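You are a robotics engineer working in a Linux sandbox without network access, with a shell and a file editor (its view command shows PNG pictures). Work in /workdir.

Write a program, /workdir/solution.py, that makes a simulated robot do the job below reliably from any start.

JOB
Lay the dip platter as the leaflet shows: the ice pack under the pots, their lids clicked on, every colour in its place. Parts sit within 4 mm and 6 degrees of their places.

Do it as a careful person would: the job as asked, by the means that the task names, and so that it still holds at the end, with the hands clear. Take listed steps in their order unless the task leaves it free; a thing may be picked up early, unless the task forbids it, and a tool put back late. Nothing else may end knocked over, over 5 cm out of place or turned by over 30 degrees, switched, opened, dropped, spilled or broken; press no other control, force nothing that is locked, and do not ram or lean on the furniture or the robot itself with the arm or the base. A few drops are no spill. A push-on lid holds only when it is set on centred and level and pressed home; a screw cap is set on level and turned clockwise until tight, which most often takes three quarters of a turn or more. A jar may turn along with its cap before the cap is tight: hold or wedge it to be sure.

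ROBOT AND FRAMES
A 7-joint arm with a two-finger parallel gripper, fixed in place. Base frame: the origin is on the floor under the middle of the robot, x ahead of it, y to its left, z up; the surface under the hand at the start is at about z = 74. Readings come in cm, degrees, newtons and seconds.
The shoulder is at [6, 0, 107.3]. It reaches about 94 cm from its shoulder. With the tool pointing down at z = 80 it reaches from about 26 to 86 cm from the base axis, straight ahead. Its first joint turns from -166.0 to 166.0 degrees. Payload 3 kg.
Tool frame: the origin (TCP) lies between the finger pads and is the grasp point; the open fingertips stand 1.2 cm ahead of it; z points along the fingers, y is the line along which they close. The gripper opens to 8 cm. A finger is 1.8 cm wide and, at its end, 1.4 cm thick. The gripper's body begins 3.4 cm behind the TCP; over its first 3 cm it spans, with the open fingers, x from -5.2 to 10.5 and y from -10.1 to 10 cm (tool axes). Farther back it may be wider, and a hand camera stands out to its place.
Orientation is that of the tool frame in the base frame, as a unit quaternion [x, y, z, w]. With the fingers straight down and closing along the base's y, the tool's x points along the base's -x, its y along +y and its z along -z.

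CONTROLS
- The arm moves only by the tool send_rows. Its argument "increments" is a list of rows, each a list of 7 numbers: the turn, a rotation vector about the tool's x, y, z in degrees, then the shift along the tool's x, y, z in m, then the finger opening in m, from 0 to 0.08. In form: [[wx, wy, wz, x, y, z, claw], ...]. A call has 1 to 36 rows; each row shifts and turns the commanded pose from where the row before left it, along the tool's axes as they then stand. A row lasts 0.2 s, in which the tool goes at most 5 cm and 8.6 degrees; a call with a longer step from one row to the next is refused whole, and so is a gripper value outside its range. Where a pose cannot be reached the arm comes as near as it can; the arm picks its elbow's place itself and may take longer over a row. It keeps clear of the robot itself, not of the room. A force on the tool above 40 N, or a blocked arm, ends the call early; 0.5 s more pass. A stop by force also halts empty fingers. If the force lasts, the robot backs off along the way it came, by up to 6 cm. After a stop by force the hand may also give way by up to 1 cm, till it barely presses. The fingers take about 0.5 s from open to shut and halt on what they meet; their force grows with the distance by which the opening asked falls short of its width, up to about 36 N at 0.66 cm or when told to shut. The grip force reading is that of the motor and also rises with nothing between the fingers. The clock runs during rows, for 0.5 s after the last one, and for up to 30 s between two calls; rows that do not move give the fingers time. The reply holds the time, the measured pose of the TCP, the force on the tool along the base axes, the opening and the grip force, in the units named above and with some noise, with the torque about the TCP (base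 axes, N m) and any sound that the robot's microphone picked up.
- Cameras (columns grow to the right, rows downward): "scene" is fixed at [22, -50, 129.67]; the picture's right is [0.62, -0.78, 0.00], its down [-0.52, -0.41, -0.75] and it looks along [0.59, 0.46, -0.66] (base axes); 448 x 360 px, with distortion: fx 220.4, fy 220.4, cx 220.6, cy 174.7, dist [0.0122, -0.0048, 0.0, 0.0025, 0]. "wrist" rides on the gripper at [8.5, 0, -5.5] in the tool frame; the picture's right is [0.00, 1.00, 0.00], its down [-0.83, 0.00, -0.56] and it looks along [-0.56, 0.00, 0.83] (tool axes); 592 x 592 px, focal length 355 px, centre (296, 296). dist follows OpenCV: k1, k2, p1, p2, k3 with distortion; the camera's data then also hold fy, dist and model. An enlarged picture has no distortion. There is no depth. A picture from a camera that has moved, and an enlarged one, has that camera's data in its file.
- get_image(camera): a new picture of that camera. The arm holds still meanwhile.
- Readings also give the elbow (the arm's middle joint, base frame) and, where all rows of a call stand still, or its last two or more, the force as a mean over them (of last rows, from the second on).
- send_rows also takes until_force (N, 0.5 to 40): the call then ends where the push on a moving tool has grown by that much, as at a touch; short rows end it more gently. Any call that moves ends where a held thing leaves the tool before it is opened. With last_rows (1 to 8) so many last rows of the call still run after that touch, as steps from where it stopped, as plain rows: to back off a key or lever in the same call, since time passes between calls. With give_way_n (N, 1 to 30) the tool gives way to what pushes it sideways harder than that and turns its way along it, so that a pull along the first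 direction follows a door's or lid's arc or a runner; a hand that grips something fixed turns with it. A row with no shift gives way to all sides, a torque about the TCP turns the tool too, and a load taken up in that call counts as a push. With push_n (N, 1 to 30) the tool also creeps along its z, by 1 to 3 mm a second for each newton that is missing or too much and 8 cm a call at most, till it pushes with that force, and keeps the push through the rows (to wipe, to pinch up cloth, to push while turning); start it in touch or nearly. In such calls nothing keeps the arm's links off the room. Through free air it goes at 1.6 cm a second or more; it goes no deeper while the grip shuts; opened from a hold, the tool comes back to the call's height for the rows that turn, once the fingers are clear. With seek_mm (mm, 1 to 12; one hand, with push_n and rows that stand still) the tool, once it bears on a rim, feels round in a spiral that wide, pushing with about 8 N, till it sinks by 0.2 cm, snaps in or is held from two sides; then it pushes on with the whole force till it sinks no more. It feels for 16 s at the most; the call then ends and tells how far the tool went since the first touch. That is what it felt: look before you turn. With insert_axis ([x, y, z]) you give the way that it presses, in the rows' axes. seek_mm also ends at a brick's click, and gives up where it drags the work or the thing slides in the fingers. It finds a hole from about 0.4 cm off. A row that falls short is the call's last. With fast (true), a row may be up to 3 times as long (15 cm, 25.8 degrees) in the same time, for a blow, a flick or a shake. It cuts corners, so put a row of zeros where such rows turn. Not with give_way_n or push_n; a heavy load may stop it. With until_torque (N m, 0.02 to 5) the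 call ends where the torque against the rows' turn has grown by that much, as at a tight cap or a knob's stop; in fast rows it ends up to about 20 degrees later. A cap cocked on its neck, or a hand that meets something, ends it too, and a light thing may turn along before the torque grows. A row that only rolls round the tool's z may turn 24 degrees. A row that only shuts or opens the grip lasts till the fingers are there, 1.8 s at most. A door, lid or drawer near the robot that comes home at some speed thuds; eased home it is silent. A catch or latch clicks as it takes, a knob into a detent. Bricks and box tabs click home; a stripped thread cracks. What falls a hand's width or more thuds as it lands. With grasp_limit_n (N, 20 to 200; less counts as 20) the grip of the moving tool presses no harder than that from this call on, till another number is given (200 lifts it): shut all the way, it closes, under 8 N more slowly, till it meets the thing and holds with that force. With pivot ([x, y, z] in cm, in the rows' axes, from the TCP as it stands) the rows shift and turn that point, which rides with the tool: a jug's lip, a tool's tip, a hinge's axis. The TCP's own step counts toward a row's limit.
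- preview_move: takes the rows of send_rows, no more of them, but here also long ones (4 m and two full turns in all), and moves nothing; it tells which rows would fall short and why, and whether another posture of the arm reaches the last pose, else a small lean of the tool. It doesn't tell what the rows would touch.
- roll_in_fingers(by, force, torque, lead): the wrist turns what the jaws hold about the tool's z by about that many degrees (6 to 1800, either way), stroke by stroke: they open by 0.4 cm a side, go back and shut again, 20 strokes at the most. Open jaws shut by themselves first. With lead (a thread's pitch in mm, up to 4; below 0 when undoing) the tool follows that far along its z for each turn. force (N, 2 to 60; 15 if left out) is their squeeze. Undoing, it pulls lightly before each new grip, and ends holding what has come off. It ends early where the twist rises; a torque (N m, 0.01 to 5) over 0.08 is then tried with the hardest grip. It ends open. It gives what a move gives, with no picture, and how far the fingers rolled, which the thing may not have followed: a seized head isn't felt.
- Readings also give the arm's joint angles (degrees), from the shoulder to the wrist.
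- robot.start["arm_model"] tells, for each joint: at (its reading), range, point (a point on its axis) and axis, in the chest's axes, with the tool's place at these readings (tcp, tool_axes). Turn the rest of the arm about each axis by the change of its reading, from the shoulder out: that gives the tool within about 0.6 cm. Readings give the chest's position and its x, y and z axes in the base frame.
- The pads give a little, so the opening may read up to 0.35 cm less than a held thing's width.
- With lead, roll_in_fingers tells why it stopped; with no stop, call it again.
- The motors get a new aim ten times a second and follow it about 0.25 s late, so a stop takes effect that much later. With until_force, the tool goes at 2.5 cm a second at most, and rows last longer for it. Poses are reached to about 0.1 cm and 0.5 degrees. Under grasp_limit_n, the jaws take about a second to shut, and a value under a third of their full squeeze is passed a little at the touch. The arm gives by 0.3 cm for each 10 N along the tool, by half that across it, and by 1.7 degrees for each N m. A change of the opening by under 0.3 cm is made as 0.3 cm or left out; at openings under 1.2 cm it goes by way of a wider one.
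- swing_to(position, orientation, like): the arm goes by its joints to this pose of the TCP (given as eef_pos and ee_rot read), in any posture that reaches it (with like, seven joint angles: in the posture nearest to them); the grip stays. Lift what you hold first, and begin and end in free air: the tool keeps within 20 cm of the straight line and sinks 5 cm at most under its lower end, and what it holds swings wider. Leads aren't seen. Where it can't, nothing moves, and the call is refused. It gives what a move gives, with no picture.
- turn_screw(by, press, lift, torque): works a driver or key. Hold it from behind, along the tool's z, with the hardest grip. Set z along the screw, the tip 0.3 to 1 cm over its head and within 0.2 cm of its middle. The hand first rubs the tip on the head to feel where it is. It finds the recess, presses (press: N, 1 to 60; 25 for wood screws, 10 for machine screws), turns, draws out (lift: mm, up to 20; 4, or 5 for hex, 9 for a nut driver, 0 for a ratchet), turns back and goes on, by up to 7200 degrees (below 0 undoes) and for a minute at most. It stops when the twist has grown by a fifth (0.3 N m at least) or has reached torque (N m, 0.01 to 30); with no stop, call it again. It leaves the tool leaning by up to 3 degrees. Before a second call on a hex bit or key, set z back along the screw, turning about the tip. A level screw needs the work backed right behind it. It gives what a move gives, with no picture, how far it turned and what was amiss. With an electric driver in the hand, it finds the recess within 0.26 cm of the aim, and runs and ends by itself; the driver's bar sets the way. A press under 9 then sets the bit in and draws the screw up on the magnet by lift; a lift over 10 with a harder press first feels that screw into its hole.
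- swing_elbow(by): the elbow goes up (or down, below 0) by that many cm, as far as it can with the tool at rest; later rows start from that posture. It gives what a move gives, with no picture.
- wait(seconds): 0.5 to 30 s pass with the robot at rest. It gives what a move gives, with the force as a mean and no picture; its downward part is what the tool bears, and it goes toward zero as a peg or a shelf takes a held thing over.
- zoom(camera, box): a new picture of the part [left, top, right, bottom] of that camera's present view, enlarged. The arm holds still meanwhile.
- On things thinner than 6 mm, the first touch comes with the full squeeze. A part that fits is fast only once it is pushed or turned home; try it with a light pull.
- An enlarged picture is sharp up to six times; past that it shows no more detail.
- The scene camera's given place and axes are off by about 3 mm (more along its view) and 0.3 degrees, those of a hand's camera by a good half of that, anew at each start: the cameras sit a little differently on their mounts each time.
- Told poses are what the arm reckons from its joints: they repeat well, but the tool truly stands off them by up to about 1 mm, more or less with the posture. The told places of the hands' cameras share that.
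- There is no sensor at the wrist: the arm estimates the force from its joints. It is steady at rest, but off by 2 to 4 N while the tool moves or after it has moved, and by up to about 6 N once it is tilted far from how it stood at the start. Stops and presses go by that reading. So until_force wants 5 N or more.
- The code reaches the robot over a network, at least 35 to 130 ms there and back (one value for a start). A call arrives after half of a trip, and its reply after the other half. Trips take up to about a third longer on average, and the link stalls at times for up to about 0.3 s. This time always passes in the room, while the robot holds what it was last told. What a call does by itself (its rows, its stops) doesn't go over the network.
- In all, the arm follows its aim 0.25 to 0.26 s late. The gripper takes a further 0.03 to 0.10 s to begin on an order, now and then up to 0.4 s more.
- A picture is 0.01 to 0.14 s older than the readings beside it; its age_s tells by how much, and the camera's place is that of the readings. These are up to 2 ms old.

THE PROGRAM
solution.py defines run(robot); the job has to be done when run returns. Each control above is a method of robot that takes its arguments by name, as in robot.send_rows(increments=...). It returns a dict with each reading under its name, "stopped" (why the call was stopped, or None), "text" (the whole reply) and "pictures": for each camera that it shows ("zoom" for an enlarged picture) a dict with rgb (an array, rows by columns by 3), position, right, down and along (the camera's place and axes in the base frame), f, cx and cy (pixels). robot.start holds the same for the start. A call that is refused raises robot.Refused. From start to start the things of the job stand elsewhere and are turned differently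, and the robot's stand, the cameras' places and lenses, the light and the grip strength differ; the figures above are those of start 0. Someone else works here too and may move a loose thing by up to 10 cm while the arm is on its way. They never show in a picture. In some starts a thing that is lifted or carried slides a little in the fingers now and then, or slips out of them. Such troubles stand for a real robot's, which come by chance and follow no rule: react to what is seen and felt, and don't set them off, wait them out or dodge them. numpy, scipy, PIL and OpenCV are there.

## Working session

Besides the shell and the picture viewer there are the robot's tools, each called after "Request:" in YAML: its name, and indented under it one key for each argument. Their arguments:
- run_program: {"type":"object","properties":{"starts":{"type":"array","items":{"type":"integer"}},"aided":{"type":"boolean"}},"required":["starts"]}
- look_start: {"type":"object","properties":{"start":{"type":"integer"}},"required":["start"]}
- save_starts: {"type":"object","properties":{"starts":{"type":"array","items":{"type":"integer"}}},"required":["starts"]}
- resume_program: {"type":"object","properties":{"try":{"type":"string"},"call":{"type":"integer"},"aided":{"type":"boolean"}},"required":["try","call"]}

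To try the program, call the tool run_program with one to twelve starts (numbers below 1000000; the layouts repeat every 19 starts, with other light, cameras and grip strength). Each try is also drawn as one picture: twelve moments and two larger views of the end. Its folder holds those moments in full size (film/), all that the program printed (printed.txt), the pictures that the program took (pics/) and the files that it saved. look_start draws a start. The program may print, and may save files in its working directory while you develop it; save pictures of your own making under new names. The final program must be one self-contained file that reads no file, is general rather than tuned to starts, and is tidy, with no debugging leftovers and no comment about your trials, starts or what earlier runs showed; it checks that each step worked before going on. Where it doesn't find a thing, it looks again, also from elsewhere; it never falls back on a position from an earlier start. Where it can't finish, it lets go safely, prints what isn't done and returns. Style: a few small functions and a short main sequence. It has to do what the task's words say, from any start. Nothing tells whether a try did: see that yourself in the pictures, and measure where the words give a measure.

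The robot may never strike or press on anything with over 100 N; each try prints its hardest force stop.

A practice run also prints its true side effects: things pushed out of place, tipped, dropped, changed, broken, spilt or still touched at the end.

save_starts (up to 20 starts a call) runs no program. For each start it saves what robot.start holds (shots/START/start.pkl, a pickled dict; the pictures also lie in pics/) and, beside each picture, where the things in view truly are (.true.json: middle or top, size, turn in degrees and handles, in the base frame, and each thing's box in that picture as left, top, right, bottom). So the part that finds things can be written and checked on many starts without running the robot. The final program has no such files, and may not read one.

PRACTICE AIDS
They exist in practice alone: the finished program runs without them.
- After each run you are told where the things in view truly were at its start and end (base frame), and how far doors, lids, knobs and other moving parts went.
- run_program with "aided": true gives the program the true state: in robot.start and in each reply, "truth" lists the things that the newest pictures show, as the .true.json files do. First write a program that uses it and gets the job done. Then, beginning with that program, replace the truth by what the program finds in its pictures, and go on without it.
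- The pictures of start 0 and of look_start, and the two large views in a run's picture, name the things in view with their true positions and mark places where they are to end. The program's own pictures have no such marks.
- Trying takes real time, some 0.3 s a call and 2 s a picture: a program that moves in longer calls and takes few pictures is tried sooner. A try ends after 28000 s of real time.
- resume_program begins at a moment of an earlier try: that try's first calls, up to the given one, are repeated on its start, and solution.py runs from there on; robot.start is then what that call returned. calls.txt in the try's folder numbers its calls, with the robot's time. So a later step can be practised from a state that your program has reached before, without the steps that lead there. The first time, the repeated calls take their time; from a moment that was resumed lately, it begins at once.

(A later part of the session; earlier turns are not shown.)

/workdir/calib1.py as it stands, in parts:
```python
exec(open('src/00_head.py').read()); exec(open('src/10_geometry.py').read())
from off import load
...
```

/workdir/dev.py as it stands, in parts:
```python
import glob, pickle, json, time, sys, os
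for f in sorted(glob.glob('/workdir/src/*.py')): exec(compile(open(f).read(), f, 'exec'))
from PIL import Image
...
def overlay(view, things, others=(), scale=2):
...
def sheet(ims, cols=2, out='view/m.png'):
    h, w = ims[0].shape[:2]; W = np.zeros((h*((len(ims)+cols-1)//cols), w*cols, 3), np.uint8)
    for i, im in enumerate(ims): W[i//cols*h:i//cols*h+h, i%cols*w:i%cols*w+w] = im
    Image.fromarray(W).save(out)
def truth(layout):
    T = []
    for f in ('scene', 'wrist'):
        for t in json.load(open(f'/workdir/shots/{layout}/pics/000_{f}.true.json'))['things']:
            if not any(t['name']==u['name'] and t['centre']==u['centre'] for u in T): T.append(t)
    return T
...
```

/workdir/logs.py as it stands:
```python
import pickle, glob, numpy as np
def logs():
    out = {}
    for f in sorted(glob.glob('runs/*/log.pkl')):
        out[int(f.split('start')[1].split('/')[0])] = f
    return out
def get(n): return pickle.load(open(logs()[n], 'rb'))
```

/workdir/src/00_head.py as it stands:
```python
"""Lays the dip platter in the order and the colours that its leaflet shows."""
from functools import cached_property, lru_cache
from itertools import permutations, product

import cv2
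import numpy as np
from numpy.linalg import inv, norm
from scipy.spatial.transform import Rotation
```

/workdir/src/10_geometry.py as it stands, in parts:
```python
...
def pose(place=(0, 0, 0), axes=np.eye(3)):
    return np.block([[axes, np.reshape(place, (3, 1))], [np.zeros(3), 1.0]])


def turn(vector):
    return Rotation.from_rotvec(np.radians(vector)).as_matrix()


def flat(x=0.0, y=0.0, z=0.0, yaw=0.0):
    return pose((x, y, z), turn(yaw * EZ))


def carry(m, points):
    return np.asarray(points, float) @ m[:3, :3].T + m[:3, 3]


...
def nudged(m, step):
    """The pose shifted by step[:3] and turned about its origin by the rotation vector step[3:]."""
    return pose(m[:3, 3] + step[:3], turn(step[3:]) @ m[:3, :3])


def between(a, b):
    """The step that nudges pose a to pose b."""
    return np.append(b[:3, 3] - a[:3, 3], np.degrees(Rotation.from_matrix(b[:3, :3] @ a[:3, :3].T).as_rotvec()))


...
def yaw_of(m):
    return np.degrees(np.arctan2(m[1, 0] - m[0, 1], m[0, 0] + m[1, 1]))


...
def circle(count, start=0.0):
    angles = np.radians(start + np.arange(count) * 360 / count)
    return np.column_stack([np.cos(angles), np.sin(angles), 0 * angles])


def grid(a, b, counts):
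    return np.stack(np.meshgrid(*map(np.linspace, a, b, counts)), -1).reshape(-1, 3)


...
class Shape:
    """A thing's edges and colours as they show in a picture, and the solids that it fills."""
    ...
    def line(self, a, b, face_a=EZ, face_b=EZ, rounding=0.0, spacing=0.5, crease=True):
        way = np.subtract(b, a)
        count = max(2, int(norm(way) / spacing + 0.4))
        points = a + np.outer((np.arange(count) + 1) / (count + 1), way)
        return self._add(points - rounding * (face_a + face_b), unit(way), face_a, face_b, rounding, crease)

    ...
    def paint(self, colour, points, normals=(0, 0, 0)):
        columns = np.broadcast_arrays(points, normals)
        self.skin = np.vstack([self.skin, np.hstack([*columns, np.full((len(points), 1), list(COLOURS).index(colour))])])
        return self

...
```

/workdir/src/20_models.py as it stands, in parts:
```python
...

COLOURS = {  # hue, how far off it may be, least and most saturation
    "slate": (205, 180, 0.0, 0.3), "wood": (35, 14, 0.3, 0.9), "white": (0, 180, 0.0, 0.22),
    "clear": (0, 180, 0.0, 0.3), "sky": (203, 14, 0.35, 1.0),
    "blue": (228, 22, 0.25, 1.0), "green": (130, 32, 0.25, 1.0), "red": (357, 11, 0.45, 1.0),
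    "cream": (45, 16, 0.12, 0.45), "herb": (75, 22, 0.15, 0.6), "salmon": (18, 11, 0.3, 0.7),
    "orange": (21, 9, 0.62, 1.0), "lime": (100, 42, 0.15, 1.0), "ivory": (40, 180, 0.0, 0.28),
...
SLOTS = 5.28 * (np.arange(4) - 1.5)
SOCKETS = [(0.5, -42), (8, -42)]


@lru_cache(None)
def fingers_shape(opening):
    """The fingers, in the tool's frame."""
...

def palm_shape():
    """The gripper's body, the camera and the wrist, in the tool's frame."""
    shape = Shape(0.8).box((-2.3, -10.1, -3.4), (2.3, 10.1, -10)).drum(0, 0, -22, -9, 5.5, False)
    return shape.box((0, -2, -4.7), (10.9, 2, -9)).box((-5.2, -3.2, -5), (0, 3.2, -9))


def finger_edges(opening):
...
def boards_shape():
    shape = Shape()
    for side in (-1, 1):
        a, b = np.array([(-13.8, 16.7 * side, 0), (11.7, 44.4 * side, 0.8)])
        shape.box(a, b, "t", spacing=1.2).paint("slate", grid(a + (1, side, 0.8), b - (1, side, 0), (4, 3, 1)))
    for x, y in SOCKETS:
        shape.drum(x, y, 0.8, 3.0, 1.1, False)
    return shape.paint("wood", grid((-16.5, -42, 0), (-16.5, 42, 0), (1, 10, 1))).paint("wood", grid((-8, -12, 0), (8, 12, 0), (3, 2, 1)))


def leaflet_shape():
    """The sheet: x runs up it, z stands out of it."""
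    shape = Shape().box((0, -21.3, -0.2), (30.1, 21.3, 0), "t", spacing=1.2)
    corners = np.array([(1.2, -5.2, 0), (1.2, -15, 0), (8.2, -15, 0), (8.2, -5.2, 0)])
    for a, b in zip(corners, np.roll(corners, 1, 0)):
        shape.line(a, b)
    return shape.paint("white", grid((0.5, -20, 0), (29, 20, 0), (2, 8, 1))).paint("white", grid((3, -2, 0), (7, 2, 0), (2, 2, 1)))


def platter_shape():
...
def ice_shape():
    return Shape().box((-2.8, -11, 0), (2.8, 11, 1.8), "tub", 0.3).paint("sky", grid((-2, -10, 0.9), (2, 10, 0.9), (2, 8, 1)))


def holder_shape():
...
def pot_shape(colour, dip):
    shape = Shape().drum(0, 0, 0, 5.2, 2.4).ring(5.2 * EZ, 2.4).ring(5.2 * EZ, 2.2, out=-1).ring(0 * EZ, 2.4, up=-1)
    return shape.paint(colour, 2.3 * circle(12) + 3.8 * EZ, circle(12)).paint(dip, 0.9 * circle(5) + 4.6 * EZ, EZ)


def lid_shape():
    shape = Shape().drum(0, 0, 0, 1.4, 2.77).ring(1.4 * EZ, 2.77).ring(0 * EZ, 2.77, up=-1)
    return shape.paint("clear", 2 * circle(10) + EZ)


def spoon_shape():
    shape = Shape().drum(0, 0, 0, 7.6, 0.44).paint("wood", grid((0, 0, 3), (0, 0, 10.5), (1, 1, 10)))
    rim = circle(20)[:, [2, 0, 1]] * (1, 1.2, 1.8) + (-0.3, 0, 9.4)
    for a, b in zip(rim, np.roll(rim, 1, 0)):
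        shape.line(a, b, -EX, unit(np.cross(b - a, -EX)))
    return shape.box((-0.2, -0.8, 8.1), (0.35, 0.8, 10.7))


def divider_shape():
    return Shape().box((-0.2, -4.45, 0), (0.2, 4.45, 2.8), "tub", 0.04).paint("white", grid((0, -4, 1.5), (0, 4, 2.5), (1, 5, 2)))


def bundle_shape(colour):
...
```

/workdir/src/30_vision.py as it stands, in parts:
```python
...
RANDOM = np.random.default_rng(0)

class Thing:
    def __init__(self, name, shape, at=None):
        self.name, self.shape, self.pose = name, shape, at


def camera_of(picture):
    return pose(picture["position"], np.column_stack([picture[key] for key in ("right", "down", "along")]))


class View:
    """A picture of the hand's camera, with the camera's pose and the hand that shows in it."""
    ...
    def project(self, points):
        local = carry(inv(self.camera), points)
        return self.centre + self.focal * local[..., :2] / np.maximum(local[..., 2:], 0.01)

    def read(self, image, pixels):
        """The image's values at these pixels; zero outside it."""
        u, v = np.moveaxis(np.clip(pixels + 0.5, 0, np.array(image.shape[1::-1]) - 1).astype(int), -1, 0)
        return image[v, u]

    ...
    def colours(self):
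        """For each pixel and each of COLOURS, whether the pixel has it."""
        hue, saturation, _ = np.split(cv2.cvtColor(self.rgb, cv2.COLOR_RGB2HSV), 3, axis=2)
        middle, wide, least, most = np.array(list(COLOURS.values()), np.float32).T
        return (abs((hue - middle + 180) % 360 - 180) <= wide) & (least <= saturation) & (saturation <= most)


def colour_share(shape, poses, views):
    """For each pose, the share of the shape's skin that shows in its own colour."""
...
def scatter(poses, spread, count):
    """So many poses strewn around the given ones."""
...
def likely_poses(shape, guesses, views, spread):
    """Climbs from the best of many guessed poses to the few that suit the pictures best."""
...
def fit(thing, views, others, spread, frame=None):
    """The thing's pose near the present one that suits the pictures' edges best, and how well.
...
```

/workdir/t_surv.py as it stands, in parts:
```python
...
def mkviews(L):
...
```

View /workdir/view/m.png

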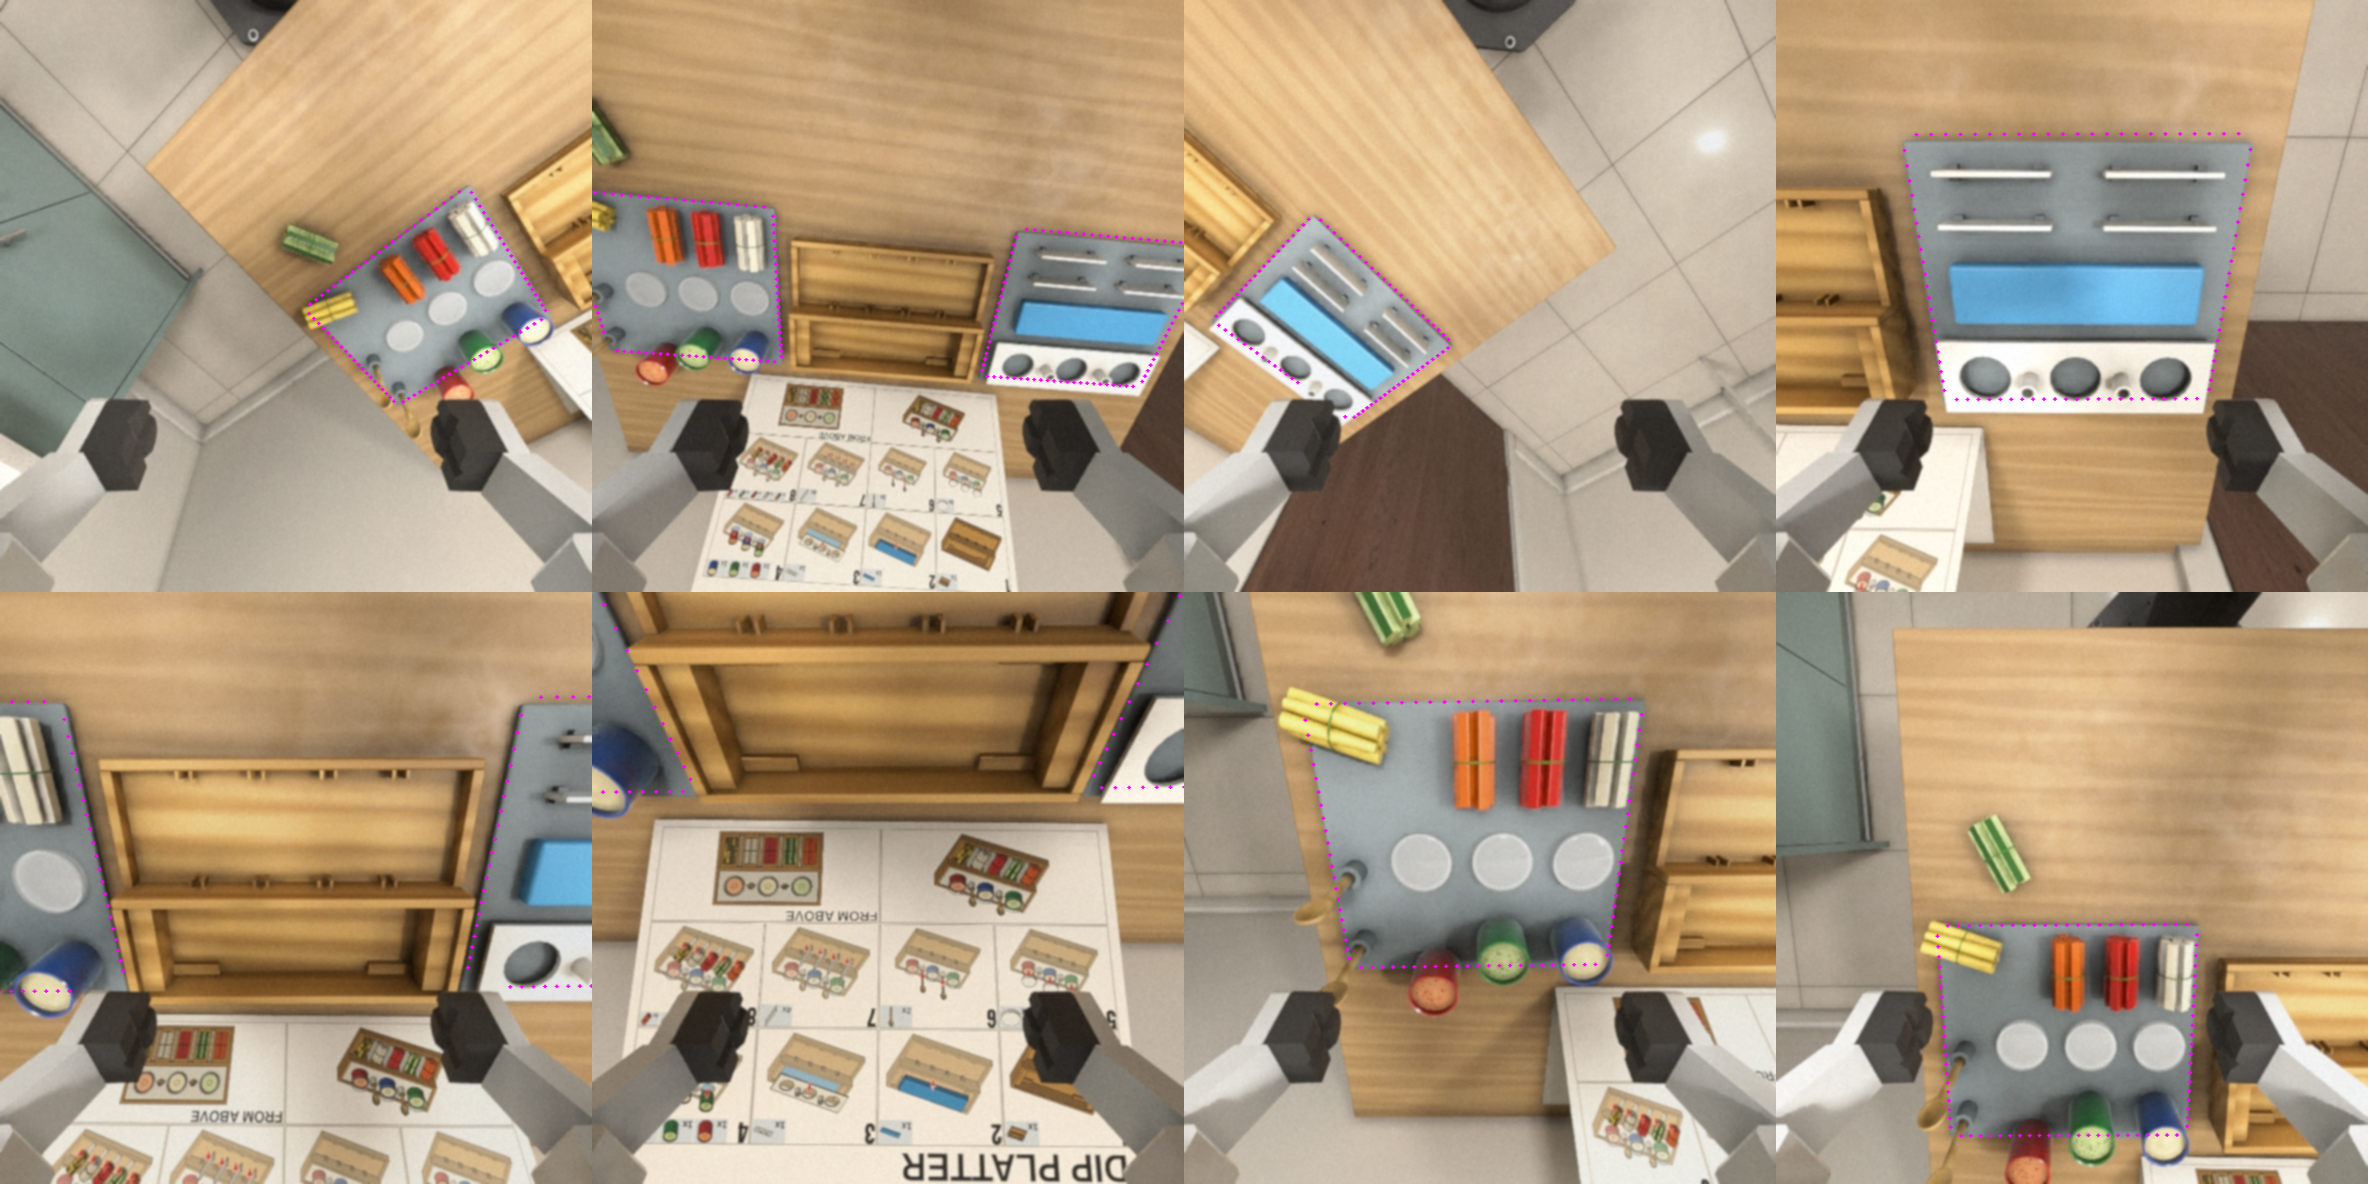

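```bash
cd /workdir && cat > t_edge.py <<'E'
exec(open('t_surv.py').read().split("if __name__")[0])
edges={'Lnear':((-13.1,17,.8),(-13.1,44,.8),0),'Lin':((-13,16.7,.8),(3,16.7,.8),1),'Lout':((-13,44.4,.8),(3,44.4,.8),1),
'Rnear':((-13.8,-17,.8),(-13.8,-44,.8),0),'Rfar':((11.7,-17,.8),(11.7,-44,.8),0),'Rin':((-13,-16.7,.8),(11,-16.7,.8),1),'Rout':((-13,-44.4,.8),(11,-44.4,.8),1)}
for n in range(29,38):
    L=get(n); V,sd=mkviews(L); S=L['S']; out=[]
    for k,(a,b,ax) in edges.items():
        sh=Shape().line(np.array(a),np.array(b),spacing=0.4)
        sp=np.full(6,1e-3); sp[ax]=0.4
        vs=[V['left']] if k[0]=='L' else [V['right'],V['front']]
        p,q=fit(Thing('e',sh,S),vs,[],sp,S)
        out.append('%s %.2f (%.2f)'%(k,a[ax]+(inv(S)@p)[ax,3],q or 0))
    print(n,' '.join(out))
E
python3 t_edge.py
```

```text
29 Lnear -13.82 (0.76) Lin 16.73 (0.76) Lout 44.37 (0.74) Rnear -13.87 (0.76) Rfar 11.91 (0.48) Rin -16.55 (0.78) Rout -44.26 (0.76)
30 Lnear -13.89 (0.69) Lin 16.66 (0.76) Lout 44.32 (0.74) Rnear -13.90 (0.89) Rfar 11.89 (0.49) Rin -16.59 (0.83) Rout -44.32 (0.66)
31 Lnear -13.93 (0.81) Lin 16.72 (0.77) Lout 44.39 (0.74) Rnear -13.90 (0.77) Rfar 11.87 (0.56) Rin -16.58 (0.74) Rout -44.26 (0.70)
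32 Lnear -13.95 (0.77) Lin 16.68 (0.77) Lout 44.32 (0.76) Rnear -13.93 (0.72) Rfar 11.82 (0.53) Rin -16.64 (0.84) Rout -44.33 (0.72)
33 Lnear -13.91 (0.78) Lin 16.77 (0.77) Lout 44.40 (0.74) Rnear -13.99 (0.70) Rfar 11.77 (0.51) Rin -16.54 (0.83) Rout -44.22 (0.74)
34 Lnear -13.84 (0.73) Lin 16.64 (0.78) Lout 44.27 (0.76) Rnear -13.96 (0.74) Rfar 11.72 (0.51) Rin -16.65 (0.83) Rout -44.36 (0.65)
35 Lnear -13.90 (0.74) Lin 16.68 (0.76) Lout 44.31 (0.74) Rnear -13.87 (0.79) Rfar 11.86 (0.51) Rin -16.64 (0.84) Rout -44.34 (0.66)
36 Lnear -13.95 (0.75) Lin 16.70 (0.74) Lout 44.36 (0.72) Rnear -14.01 (0.81) Rfar 11.71 (0.50) Rin -16.58 (0.78) Rout -44.29 (0.76)
37 Lnear -13.91 (0.75) Lin 16.72 (0.77) Lout 44.37 (0.75) Rnear -13.89 (0.69) Rfar 11.82 (0.44) Rin -16.59 (0.84) Rout -44.27 (0.74)
```

```bash
cd /workdir && python3 - <<'E'
import re
s=open('src/20_models.py').read()
s=s.replace("""        a, b = np.array([(-13.8, 16.7 * side, 0), (11.7, 44.4 * side, 0.8)])
        shape.box(a, b, "t", spacing=1.2).paint("slate", grid(a + (1, side, 0.8), b - (1, side, 0), (4, 3, 1)))
""","""        a, b = np.array([(-13.9, 16.63 * side, 0), (11.8, 44.33 * side, 0.8)])
        shape.box(a, b, "t", spacing=1.2).paint("slate", grid(a + (1, side, 0.8), b - (1, side, 0), (4, 3, 1)))
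""")
open('src/20_models.py','w').write(s)
E
cat >> dev.py <<'E'
def tpose(t): return flat(t['centre'][0], t['centre'][1], t['foot_top_z'][0], t['yaw']+90)
E
cat > t_col.py <<'E'
exec(open('t_surv.py').read().split("if __name__")[0])
B=boards_shape()
sh={'bamboo platter':platter_shape(),'ice pack':ice_shape(),'pot holder':holder_shape(),'blue dip pot':pot_shape('blue','cream'),'green dip pot':pot_shape('green','herb'),'red dip pot':pot_shape('red','salmon'),
'dip spoon':spoon_shape(),'white divider':divider_shape(),'carrot bundle':bundle_shape('orange'),'cucumber bundle':bundle_shape('lime'),'red pepper bundle':bundle_shape('red'),'white radish bundle':bundle_shape('ivory')}
from collections import defaultdict
D=defaultdict(list); names=set()
for n in range(19,38):
    L=get(n); V,sd=mkviews(L); S=L['S']
    pts=carry(S,B.skin[B.skin[:,6]==0][:,:3]); med=np.median(np.vstack([v.read(v.rgb,v.project(pts))[v.read(v.free,v.project(pts))] for v in V.values()]),0)
    gain=np.float32((136,141,145)/med)
    print(n,med)
    T=[('boards',B,S)]
    for t in truth(n-19):
        names.add(t['name'])
        if t['tilt']<3:
            s=sh.get(t['name']) or (bundle_shape('yellow') if 'corn' in t['name'] else lid_shape() if 'lid' in t['name'] else None)
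            if s: T.append((t['name'],s,tpose(t)))
    for v in V.values():
        hsv=cv2.cvtColor(v.rgb*gain,cv2.COLOR_RGB2HSV)
        for name,s,p in T:
            P=carry(p,s.skin[:,:3]); N=s.skin[:,3:6]@p[:3,:3].T; px=v.project(P)
            ok=v.read(v.free,px)&(dot(N,v.camera[:3,3]-P)>=0)
            for c,h in zip(s.skin[ok,6],v.read(hsv,px[ok])): D[name,list(COLOURS)[int(c)]].append(h)
print(names)
for k,a in D.items():
    a=np.array(a); m=COLOURS[k[1]][0]; a[:,0]=(a[:,0]-m+180)%360-180+m; a[:,1]*=100
    print(k,len(a),*[np.percentile(a[:,i],[5,15,50,85,95]).round().astype(int) for i in range(3)])
E
python3 t_col.py
```

```text
19 [136.56 140.27 138.22]
20 [131.14 142.57 149.73]
21 [134.29 140.31 141.3 ]
22 [139.15 141.52 135.4 ]
23 [133.98 135.88 143.09]
24 [131.41 135.7  143.44]
25 [132.31 133.73 139.46]
26 [132.18 131.72 132.28]
27 [126.24 130.62 134.37]
28 [127.88 128.46 133.8 ]
29 [150.13 159.05 173.27]
30 [135.47 146.76 147.86]
31 [143.82 136.69 135.38]
32 [132.1  143.19 151.66]
33 [144.65 145.85 151.83]
34 [142.14 146.58 148.81]
35 [134.69 139.88 145.56]
36 [136.55 135.97 132.2 ]
37 [132.44 131.8  136.2 ]
{'baby corn bundle', 'red dip pot', 'ice pack', 'carrot bundle', 'bamboo platter', 'pot holder', 'blue dip pot', 'green dip pot', 'white radish bundle', 'red pepper bundle', 'white divider', 'clear pot lid', 'dip spoon', 'cucumber bundle'}
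('boards', 'slate') 1650 [ 37  98 204 214 359] [ 3  6  9 16 43] [ 94 115 148 202 245]
('boards', 'wood') 1192 [29 30 32 34 36] [33 35 40 55 70] [ 77 117 185 222 239]
('bamboo platter', 'wood') 925 [30 31 33 36 38] [40 45 53 67 70] [ 83 102 169 233 249]
('blue dip pot', 'blue') 580 [215 220 222 239 332] [13 23 45 58 61] [ 73  89 114 140 152]
('blue dip pot', 'cream') 487 [39 41 47 63 77] [ 8 13 21 25 27] [197 211 237 258 264]
('green dip pot', 'green') 373 [ 79 131 135 142 152] [15 25 39 50 53] [ 73  82 100 120 136]
('green dip pot', 'herb') 319 [66 67 71 77 79] [23 25 29 31 34] [152 171 207 235 247]
('red dip pot', 'red') 246 [352 357 360 365 374] [25 34 56 64 68] [ 99 108 132 154 170]
('dip spoon', 'wood') 1197 [33 34 35 38 39] [40 43 48 53 55] [115 129 155 180 195]
('carrot bundle', 'orange') 846 [20 21 23 24 27] [71 75 81 85 90] [148 168 214 243 254]
('cucumber bundle', 'lime') 796 [ 73  74  82 103 108] [28 31 35 48 52] [ 97 111 146 184 209]
('red pepper bundle', 'red') 868 [362 362 363 366 377] [68 72 77 81 85] [137 157 187 219 232]
('white radish bundle', 'ivory') 1120 [27 31 37 51 71] [ 6  8 12 17 20] [103 126 175 223 239]
('ice pack', 'sky') 907 [195 199 204 206 206] [42 45 53 57 59] [206 218 240 257 270]
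('pot holder', 'white') 864 [-158 -135   24  105  160] [ 1  2  4  8 10] [226 238 253 265 275]
('red dip pot', 'salmon') 201 [19 21 22 25 28] [40 49 54 58 61] [180 191 219 242 252]
('white divider', 'white') 1778 [-156 -127   31   84  156] [ 1  2  4  8 11] [130 150 217 255 264]
('baby corn bundle', 'yellow') 143 [44 45 48 52 57] [35 50 58 63 67] [171 186 236 257 258]
('clear pot lid', 'clear') 303 [-140 -135 -126  -39  -27] [1 1 4 6 6] [169 194 218 236 245]
```

```bash
cd /workdir && python3 - <<'E'
s=open('src/20_models.py').read()
a=s.index('COLOURS = {'); b=s.index('SLOTS =')
s=s[:a]+'''COLOURS = {  # hue, how far off it may be, least and most saturation, least brightness
    "slate": (205, 180, 0.0, 0.22, 60), "wood": (34, 9, 0.28, 0.8, 50), "white": (0, 180, 0.0, 0.16, 165),
    "clear": (0, 180, 0.0, 0.25, 165), "sky": (202, 12, 0.33, 1.0, 150), "blue": (226, 17, 0.22, 1.0, 30),
    "green": (138, 22, 0.22, 1.0, 30), "red": (1, 11, 0.4, 1.0, 50), "cream": (48, 22, 0.07, 0.32, 170),
    "herb": (73, 14, 0.17, 0.45, 120), "salmon": (22, 8, 0.38, 0.68, 150), "orange": (22, 7, 0.66, 1.0, 90),
    "lime": (92, 28, 0.22, 0.75, 60), "ivory": (42, 38, 0.03, 0.27, 95), "yellow": (50, 8, 0.4, 1.0, 130),
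}
'''+s[b:]
open('src/20_models.py','w').write(s)
s=open('src/30_vision.py').read()
s=s.replace("""        hue, saturation, _ = np.split(cv2.cvtColor(self.rgb, cv2.COLOR_RGB2HSV), 3, axis=2)
        middle, wide, least, most = np.array(list(COLOURS.values()), np.float32).T
        return (abs((hue - middle + 180) % 360 - 180) <= wide) & (least <= saturation) & (saturation <= most)
""","""        hue, saturation, value = np.split(cv2.cvtColor(self.rgb, cv2.COLOR_RGB2HSV), 3, axis=2)
        middle, wide, least, most, dark = np.array(list(COLOURS.values()), np.float32).T
        return (abs((hue - middle + 180) % 360 - 180) <= wide) & (least <= saturation) & (saturation <= most) & (value >= dark)
""")
open('src/30_vision.py','w').write(s)
E
cat > t_leaf.py <<'E'
exec(open('t_surv.py').read().split("if __name__")[0])
B=boards_shape(); LF=leaflet_shape()
def views(n):
    L=get(n); V,sd=mkviews(L); S=L['S']
    pts=carry(S,B.skin[B.skin[:,6]==0][:,:3]); med=np.median(np.vstack([v.read(v.rgb,v.project(pts))[v.read(v.free,v.project(pts))] for v in V.values()]),0)
    for v in V.values(): v.rgb*=np.float32((136,141,145)/med)
    return L,V,S
if __name__=='__main__':
  ims=[]
  for n in range(29,38):
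    L,V,S=views(n); vs=[V[k] for k in ('high0','high1','high2','plat','leaf','right','left')]
    at=S@pose((15,0,0.5),turn(-60*EY))
    c=likely_poses(LF,scatter([at],np.array([3,6,0.1,0,0,8]),6000),vs,np.array([1,1,0.1,0.5,0.5,2]))
    res=sorted([fit(Thing('l',LF,a),vs,[],[.5,.5,.3,1,1,1]) for a in c],key=lambda r:-(r[1] or 0)); p,q=res[0]
    print(n,between(inv(S)@at,inv(S)@p),round(q,2),[round(r[1],2) for r in res])
    v=V['leaf']; g=grid((12,22,0),(-1,-22,0),(260,880,1)).reshape(880,260,3).transpose(1,0,2)
    ims.append(cv2.remap(v.rgb,v.project(carry(p,g)).astype(np.float32),None,cv2.INTER_CUBIC).clip(0,255).astype(np.uint8))
  sheet(ims[:8],2)
E
python3 t_leaf.py
```

```text
29 [ 0.1  -1.   -0.37  0.6  -0.19 -0.97] 0.75 [np.float64(0.75), np.float64(0.75)]
30 [ 0.5   0.05 -0.72 -2.06  0.47 -2.89] 0.71 [np.float64(0.71), np.float64(0.71)]
31 [ 0.05 -1.69 -0.34 -0.87  0.6  -0.63] 0.72 [np.float64(0.72)]
32 [-0.3  -2.78 -0.32 -0.15  0.59 -0.12] 0.69 [np.float64(0.69)]
33 [ 0.19 -0.85 -0.47 -0.06  0.2   1.38] 0.71 [np.float64(0.71)]
34 [ 0.47 -1.49 -0.35  0.73  0.07  1.71] 0.74 [np.float64(0.74), np.float64(0.73)]
35 [-0.09 -0.38 -0.38  0.72 -0.36  1.06] 0.76 [np.float64(0.76)]
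36 [-1.05  0.15 -0.47 -0.7   0.21 -0.66] 0.66 [np.float64(0.66)]
37 [-0.91 -0.04 -0.46  0.4  -0.02  0.44] 0.71 [np.float64(0.71), np.float64(0.66)]
```

View /workdir/view/m.png

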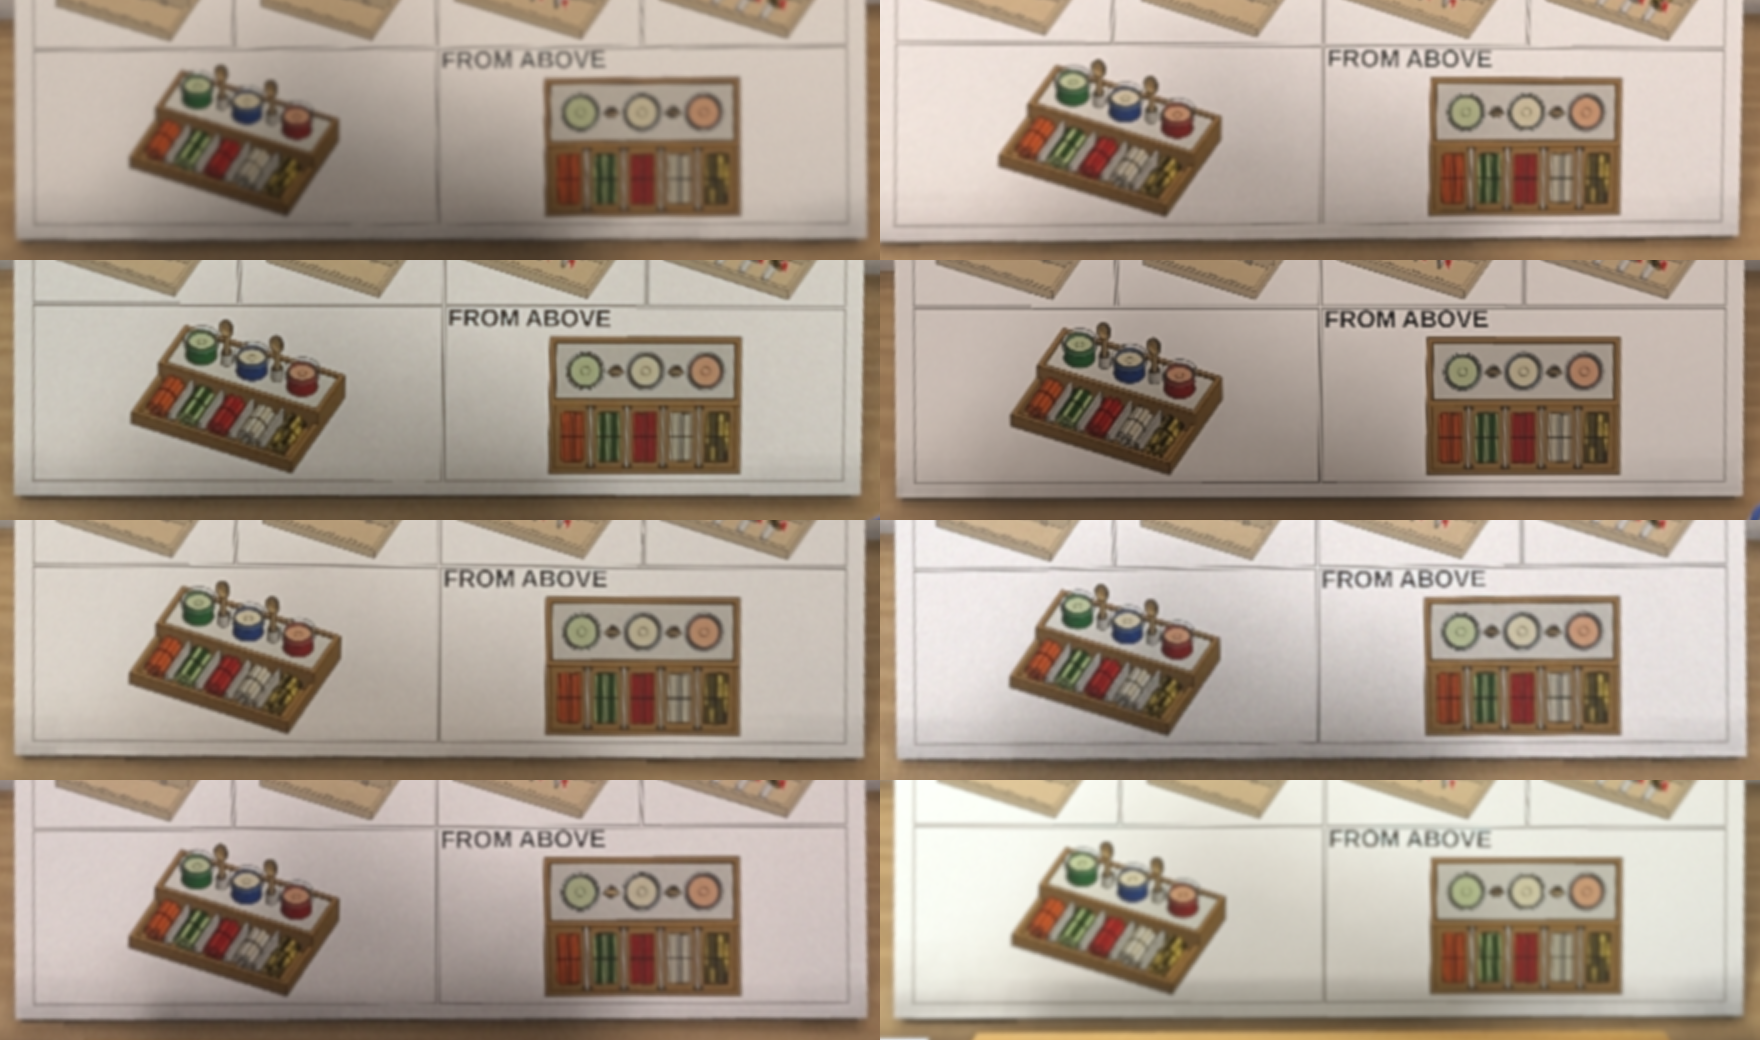

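```bash
cd /workdir && python3 - <<'E'
s=open('src/20_models.py').read()
s=s.replace("""SOCKETS = [(0.5, -42), (8, -42)]
""","""SOCKETS = [(0.5, -42), (8, -42)]
DRAWING, DRAWING_SCALE = np.array([4.7, -10.15, 0]), 0.35       # the view from above on the leaflet
""")
s=s.replace("""    corners = np.array([(1.2, -5.2, 0), (1.2, -15, 0), (8.2, -15, 0), (8.2, -5.2, 0)])
""","""    corners = DRAWING + DRAWING_SCALE * np.array([(-10, -14, 0), (-10, 14, 0), (10, 14, 0), (10, -14, 0)])
""")
s=s.replace("def palm_shape():","@lru_cache(None)\ndef palm_shape():")
open('src/20_models.py','w').write(s)
s=open('src/30_vision.py').read()
a=s.index('class Thing:'); b=s.index('def camera_of')
s=s[:a]+s[b:]
open('src/30_vision.py','w').write(s)
s=open('src/00_head.py').read()
s=s.replace("from functools","from dataclasses import dataclass, field\nfrom functools")
open('src/00_head.py','w').write(s)
E
cat > src/25_things.py <<'E'


# ---------------------------------------------------------------- how the things lie and are held

HALF_TURNS, ALL_TURNS = [flat(), flat(yaw=180)], [flat(yaw=yaw) for yaw in range(0, 360, 15)]


@dataclass(eq=False)
class Kind:
    grips: list = ()          # a point between the pads, the line they close along, its width, its drawback
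    twins: list = (flat(),)   # the turns that leave it as it was
    rests: list = (flat(),)   # how it can lie on level ground
    wobble: float = 0.0       # how far it may lean where it is found, in degrees
    entry: float = 1.0        # how deep it goes into its place
    drop: float = 0.0         # how far it has to slide in by itself, where the fingers can't follow


@dataclass(eq=False)
class Thing:
    name: str
    shape: Shape
    pose: np.ndarray = None
    kind: Kind = Kind()
    base: "Thing" = None      # what it belongs in or on,
    place: np.ndarray = None  # and where
    riders: list = field(default_factory=list)

    @property
    def goal(self):
        return self.base.pose @ self.place

    def move_to(self, at):
        for rider in self.riders:
            rider.move_to(at @ inv(self.pose) @ rider.pose)
        self.pose = at


def make_parts():
    """The parts by their sort; their places are given by the leaflet."""
    ice = Kind([((0, 0, 0.8), EX, 5.6, 0)], HALF_TURNS, drop=4.0)
    holder = Kind([((0, 4.4, z), way, 1.8, z) for z in (1.4, 1.9) for way in circle(24)[:12]], HALF_TURNS, entry=0.9)
    pot = Kind([((0, 0, z), EX, 4.8, z) for z in (3.8, 4.4)], ALL_TURNS, [flat(), pose(2.4 * EZ, turn(90 * EY))], 8, 1.9)
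    lid = Kind([((0, 0, z), EX, 5.5, 4 * z) for z in (0.75, 1.0, 1.25)], ALL_TURNS, wobble=4, entry=1.0)
    spoon = Kind([((0, 0, 8.9), EX, 0.7, 0)], rests=[flat(), pose(0.45 * EZ, turn(90 * EY))], entry=4.3)
    divider = Kind([((0, 0, z), EX, 0.4, 2 * z) for z in (1.9, 2.3)], HALF_TURNS, [flat(), pose(0.2 * EZ, turn(90 * EY))], entry=1.7)
    bundle = Kind([((0, 0, 1.8), EY, 3.4, 0)], HALF_TURNS, wobble=3, drop=2.3)
    vegetables = {"carrot": "orange", "cucumber": "lime", "pepper": "red", "radish": "ivory", "corn": "yellow"}
    dips = {"green": "herb", "blue": "cream", "red": "salmon"}
    return {
        "ice": [Thing("ice pack", ice_shape(), kind=ice)],
        "holder": [Thing("pot holder", holder_shape(), kind=holder)],
        "pots": [Thing(f"{colour} pot", pot_shape(colour, dip), kind=pot) for colour, dip in dips.items()],
        "lids": [Thing("lid", lid_shape(), kind=lid) for _ in range(3)],
        "spoons": [Thing("spoon", spoon_shape(), kind=spoon) for _ in range(2)],
        "dividers": [Thing("divider", divider_shape(), kind=divider) for _ in range(4)],
        "bundles": [Thing(f"{name} bundle", bundle_shape(colour), kind=bundle) for name, colour in vegetables.items()],
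    }
E
cat > src/40_world.py <<'E'


# ---------------------------------------------------------------- what is known of the table

class Relief:
    """How high the things stand, as maps in which they are grown sideways by each of MARGINS."""
    MARGINS, CELL = (0.1, 0.3, 0.6, 1.4), 0.1
    CORNER, SIZE = np.array([-50, -65]), np.array([900, 1300])

    def __init__(self, station, things):
        self.back = inv(station)
        points = carry(self.back, np.vstack([carry(thing.pose, thing.shape.surface) for thing in things]))
        heights = np.zeros(self.SIZE, np.float32)
        np.maximum.at(heights, self.cells(points), points[:, 2].astype(np.float32))
        brushes = [cv2.getStructuringElement(cv2.MORPH_RECT, (round(2 * margin / self.CELL) + 1,) * 2) for margin in self.MARGINS]
        self.maps = np.dstack([cv2.dilate(heights, brush) for brush in brushes])

    def cells(self, points):
        return tuple(np.moveaxis(np.clip((points[..., :2] - self.CORNER) / self.CELL + 0.5, 0, self.SIZE - 1).astype(int), -1, 0))

    def rise(self, poses, points):
        """How far each pose must rise for its points to clear everything, for each margin."""
        poses = (self.back @ poses).astype(np.float32)
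        points = np.float32(points) @ poses[:, :3, :3].transpose(0, 2, 1) + poses[:, None, :3, 3]
        return (self.maps[self.cells(points)] - points[..., 2:]).max(1)


def strewn(station, low, high, count, rests=(flat(),)):
    """Guessed poses all over a region of the table."""
    poses = np.array(rests)[RANDOM.integers(len(rests), size=count)]
    poses[:, :3, :3] = turn(np.outer(RANDOM.uniform(0, 360, count), EZ)) @ poses[:, :3, :3]
    poses[:, :2, 3] += RANDOM.uniform(low, high, (count, 2))
    return station @ poses


def judged(thing, at, views, others, spread):
    """The fitted pose near at, and how surely the thing is there (None if it is not in view)."""
    at, share = fit(Thing(thing.name, thing.shape, at), views, others, spread)
    return at, share and share * np.sqrt(colour_share(thing.shape, at[None], views)[0])


def best_pose(thing, guesses, views, others):
    """The pose near any of the guesses that suits the pictures best, and how surely."""
    wobble = thing.kind.wobble
    found = [(None, 0)]
    for at in likely_poses(thing.shape, guesses, views, np.array([1, 1, 0.4, wobble, wobble, 6])):
        found.append(judged(thing, at, views, others, (0.4, 0.4, 0.3, 0.3 + wobble, 0.3 + wobble, 3)))
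    return max(found, key=lambda pair: pair[1] or 0)
E
cat > t_parts.py <<'E'
exec(open('t_leaf.py').read().split("if __name__")[0])
def name_of(t): return {'pot holder':'pot holder','ice pack':'ice pack','dip spoon':'spoon','white divider':'divider','clear pot lid':'lid','red pepper bundle':'pepper bundle','white radish bundle':'radish bundle','baby corn bundle':'corn bundle'}.get(t['name'],t['name'].replace(' dip',''))
ims=[]
for n in map(int,sys.argv[1:]):
    L,V,S=views(n); t0=time.time()
    boards=Thing('boards',B,S); plat=Thing('platter',platter_shape()); leaf=Thing('leaflet',LF)
    vs=[V[k] for k in ('left','plat','right','front','high1')]
    plat.pose,q=best_pose(plat,scatter([S],np.array([4,4,0,0,0,10]),3000),vs,[]); print(n,'platter',between(S,plat.pose),round(q,2))
    leaf.pose,q=best_pose(leaf,scatter([S@pose((15,0,0.1),turn(-60*EY))],np.array([3,6,0,0,0,8]),3000),vs+[V['leaf']],[]); print('leaf',round(q,2))
    known=[boards,plat,leaf]; T=truth(n-19); P=make_parts()
    for part in sum(P.values(),[]):
        t1=time.time()
        G=strewn(S,(-38,-48),(18,48),60000,part.kind.rests[:1])
        G[:,2,3]+=Relief(S,known).rise(G,np.zeros((1,3)))[:,0]
        if part.name=='spoon': G=scatter([S@flat(x,y,0.8) for x,y in SOCKETS],np.array([.3,.3,0,1,1,20]),2000)
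        for o in known:
            if o.name==part.name: G=G[norm(G[:,:2,3]-o.pose[:2,3],axis=1)>3.5]
        part.pose,q=best_pose(part,G,vs,known); known.append(part)
        c=[tpose(t) for t in T if name_of(t)==part.name]
        e=min([between(a,part.pose) for a in c],key=lambda e:norm(e[:2])) if c else np.zeros(6)
        print('  %-16s q %.2f'%(part.name,q),(inv(S)@part.pose)[:3,3],'err',e[:3],'tilt %.0f'%np.degrees(np.arccos(part.pose[2,2])),'yaw %.0f'%((yaw_of(part.pose)-yaw_of(min(c,key=lambda a:norm(a[:2,3]-part.pose[:2,3])))+90)%180-90 if c else 0),'%.1fs'%(time.time()-t1))
    ims+=[overlay(V[k],known[1:],scale=1) for k in ('left','right','front')]
sheet(ims,3)
E
python3 t_parts.py 29 30
```

```text
Traceback (most recent call last):
  File "/workdir/t_parts.py", line 1, in <module>
    exec(open('t_leaf.py').read().split("if __name__")[0])
    ~~~~^^^^^^^^^^^^^^^^^^^^^^^^^^^^^^^^^^^^^^^^^^^^^^^^^^
  File "<string>", line 1
    exec(open('t_surv.py').read().split("
                                        ^
SyntaxError: unterminated string literal (detected at line 1)
```

```bash
cd /workdir && cat > t_base.py <<'E'
exec(open('dev.py').read())
B=boards_shape(); LF=leaflet_shape()
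def mkviews(L):
    c=L['high1']; mount=inv(pose(c['eef'],c['R']))@camera_of(c); fixes=[]
    names=[k for k in L if k not in('S','leafz')]
    for k in names:
        c=L[k]; cam=camera_of(c); tool=cam@inv(mount)
        p,q=fit(Thing('fingers',finger_edges(8),tool),[View(c,cam,tool,8)],[],[0.2]*3+[0.1]*3,cam)
        fixes.append(between(pose(),inv(cam)@tool@inv(p)@cam))
    fix=nudged(pose(),np.median(fixes,0))
    return {k:View(L[k],camera_of(L[k])@fix,camera_of(L[k])@inv(mount),8) for k in names}, np.std(fixes,0)
def views(n):
    L=get(n); V,sd=mkviews(L); S=L['S']
    pts=carry(S,B.skin[B.skin[:,6]==0][:,:3]); med=np.median(np.vstack([v.read(v.rgb,v.project(pts))[v.read(v.free,v.project(pts))] for v in V.values()]),0)
    for v in V.values(): v.rgb*=np.float32((136,141,145)/med)
    return L,V,S
def name_of(t): return {'pot holder':'pot holder','ice pack':'ice pack','dip spoon':'spoon','white divider':'divider','clear pot lid':'lid','red pepper bundle':'pepper bundle','white radish bundle':'radish bundle','baby corn bundle':'corn bundle','bamboo platter':'platter'}.get(t['name'],t['name'].replace(' dip',''))
E
sed -i '1,2d' t_parts.py && sed -i "1i exec(open('t_base.py').read())" t_parts.py && sed -i "s#/workdir/src/\*.py#/workdir/src/[0-9]*.py#" dev.py && python3 t_parts.py 29 30
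```

```text
29 platter [-0.02  0.09 -0.03  0.15 -0.08 -0.02] 0.77
leaf 0.55
  ice pack         q 0.74 [-1.27 30.56  0.62] err [ 0.05  0.14 -0.18] tilt 0 yaw -0 1.7s
  pot holder       q 0.71 [ 7.47 30.56  1.8 ] err [0.03 0.12 0.  ] tilt 0 yaw -0 2.1s
  green pot        q 0.59 [  7.64 -27.97   0.56] err [-0.17 -0.15 -0.24] tilt 4 yaw 60 2.1s
  blue pot         q 0.59 [  7.75 -20.46   0.67] err [ 0.01 -0.07 -0.13] tilt 2 yaw -21 2.1s
  red pot          q 0.53 [ 12.92 -36.37  -0.36] err [ 0.11 -0.06 -0.26] tilt 22 yaw -9 2.1s
  lid              q 0.83 [ -0.4  -20.39   0.34] err [0. 0. 0.] tilt 1 yaw 0 1.7s
  lid              q 0.83 [ -0.4  -35.43   0.39] err [0. 0. 0.] tilt 2 yaw 0 1.4s
  lid              q 0.83 [ -0.38 -27.93   0.37] err [0. 0. 0.] tilt 2 yaw 0 1.4s
  spoon            q 0.71 [  0.74 -42.     0.66] err [ 0.18  0.15 -0.14] tilt 1 yaw -0 1.0s
  spoon            q 0.56 [  8.17 -41.98   1.98] err [0.12 0.11 1.18] tilt 1 yaw -24 0.9s
  divider          q 0.31 [ 18.38 -21.69   4.  ] err [ 50.69 -13.92   3.2 ] tilt 0 yaw -81 1.5s
  divider          q 0.67 [-7.52 24.1   0.78] err [-0.    0.15 -0.02] tilt 0 yaw -0 1.4s
  divider          q 0.36 [ 9.35 22.4   2.42] err [13.13 10.87  1.62] tilt 0 yaw 0 1.6s
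  divider          q 0.64 [-7.5  37.06  0.73] err [ 0.05  0.12 -0.07] tilt 0 yaw -0 1.7s
  carrot bundle    q 0.65 [-11.02 -33.07   0.7 ] err [-0.05  0.05 -0.1 ] tilt 3 yaw 0 1.7s
  cucumber bundle  q 0.62 [-20.24 -29.19  -0.09] err [-0.01  0.08 -0.09] tilt 2 yaw 0 1.5s
  pepper bundle    q 0.63 [ -9.34 -24.88   0.44] err [-0.05  0.12 -0.36] tilt 1 yaw 0 1.5s
  radish bundle    q 0.61 [ -9.35 -19.45   0.87] err [-0.    0.06  0.07] tilt 1 yaw 0 1.6s
  corn bundle      q 0.51 [-13.09 -43.7   -0.81] err [0. 0. 0.] tilt 6 yaw 0 1.6s
30 platter [-0.02  0.03 -0.01  0.07 -0.1   0.05] 0.83
leaf 0.65
  ice pack         q 0.80 [-1.33 30.51  0.61] err [ 0.07  0.01 -0.19] tilt 0 yaw -0 1.8s
  pot holder       q 0.83 [ 7.42 30.5   1.83] err [ 0.02 -0.    0.03] tilt 0 yaw -0 2.2s
  green pot        q 0.64 [  7.65 -27.98   0.6 ] err [-0.15  0.02 -0.2 ] tilt 3 yaw -86 2.0s
  blue pot         q 0.64 [  7.69 -20.46   0.72] err [-0.11  0.04 -0.08] tilt 2 yaw 29 2.1s
  red pot          q 0.58 [ 11.21 -35.66  -0.35] err [ 0.71 -0.26 -1.15] tilt 2 yaw 70 1.7s
  lid              q 0.87 [ -0.48 -27.95   0.53] err [0. 0. 0.] tilt 2 yaw 0 1.5s
  lid              q 0.87 [ -0.46 -20.5    0.48] err [0. 0. 0.] tilt 1 yaw 0 1.4s
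  lid              q 0.86 [ -0.45 -35.47   0.46] err [0. 0. 0.] tilt 2 yaw 0 1.8s
  spoon            q 0.71 [  0.73 -42.15   0.73] err [ 0.23 -0.15 -0.07] tilt 2 yaw 1 1.2s
  spoon            q 0.68 [  8.04 -41.99   0.82] err [0.04 0.01 0.02] tilt 1 yaw 2 1.1s
  divider          q 0.72 [-11.59  23.97   0.76] err [ 0.01 -0.03 -0.04] tilt 0 yaw 1 1.9s
  divider          q 0.62 [-11.6   36.99   0.84] err [-0.   -0.01  0.04] tilt 0 yaw -0 1.9s
  divider          q 0.48 [10.4  22.4   1.04] err [18.   -1.6   0.24] tilt 0 yaw 0 1.9s
  divider          q 0.41 [17.19 20.62  3.17] err [24.79 -3.38  2.37] tilt 0 yaw 78 1.9s
  carrot bundle    q 0.64 [-23.05 -28.98   0.17] err [-0.05  0.22  0.17] tilt 3 yaw 0 2.0s
  cucumber bundle  q 0.70 [ -9.44 -41.57   0.6 ] err [-0.04 -0.07 -0.2 ] tilt 1 yaw -0 1.8s
  pepper bundle    q 0.61 [-20.81 -38.88  -0.19] err [ 0.09 -0.08 -0.19] tilt 4 yaw -0 1.7s
  radish bundle    q 0.66 [ -9.34 -19.45   0.76] err [ 0.06  0.05 -0.04] tilt 1 yaw -0 2.0s
  corn bundle      q 0.61 [ -9.32 -35.89   0.52] err [0. 0. 0.] tilt 5 yaw 0 1.9s
```

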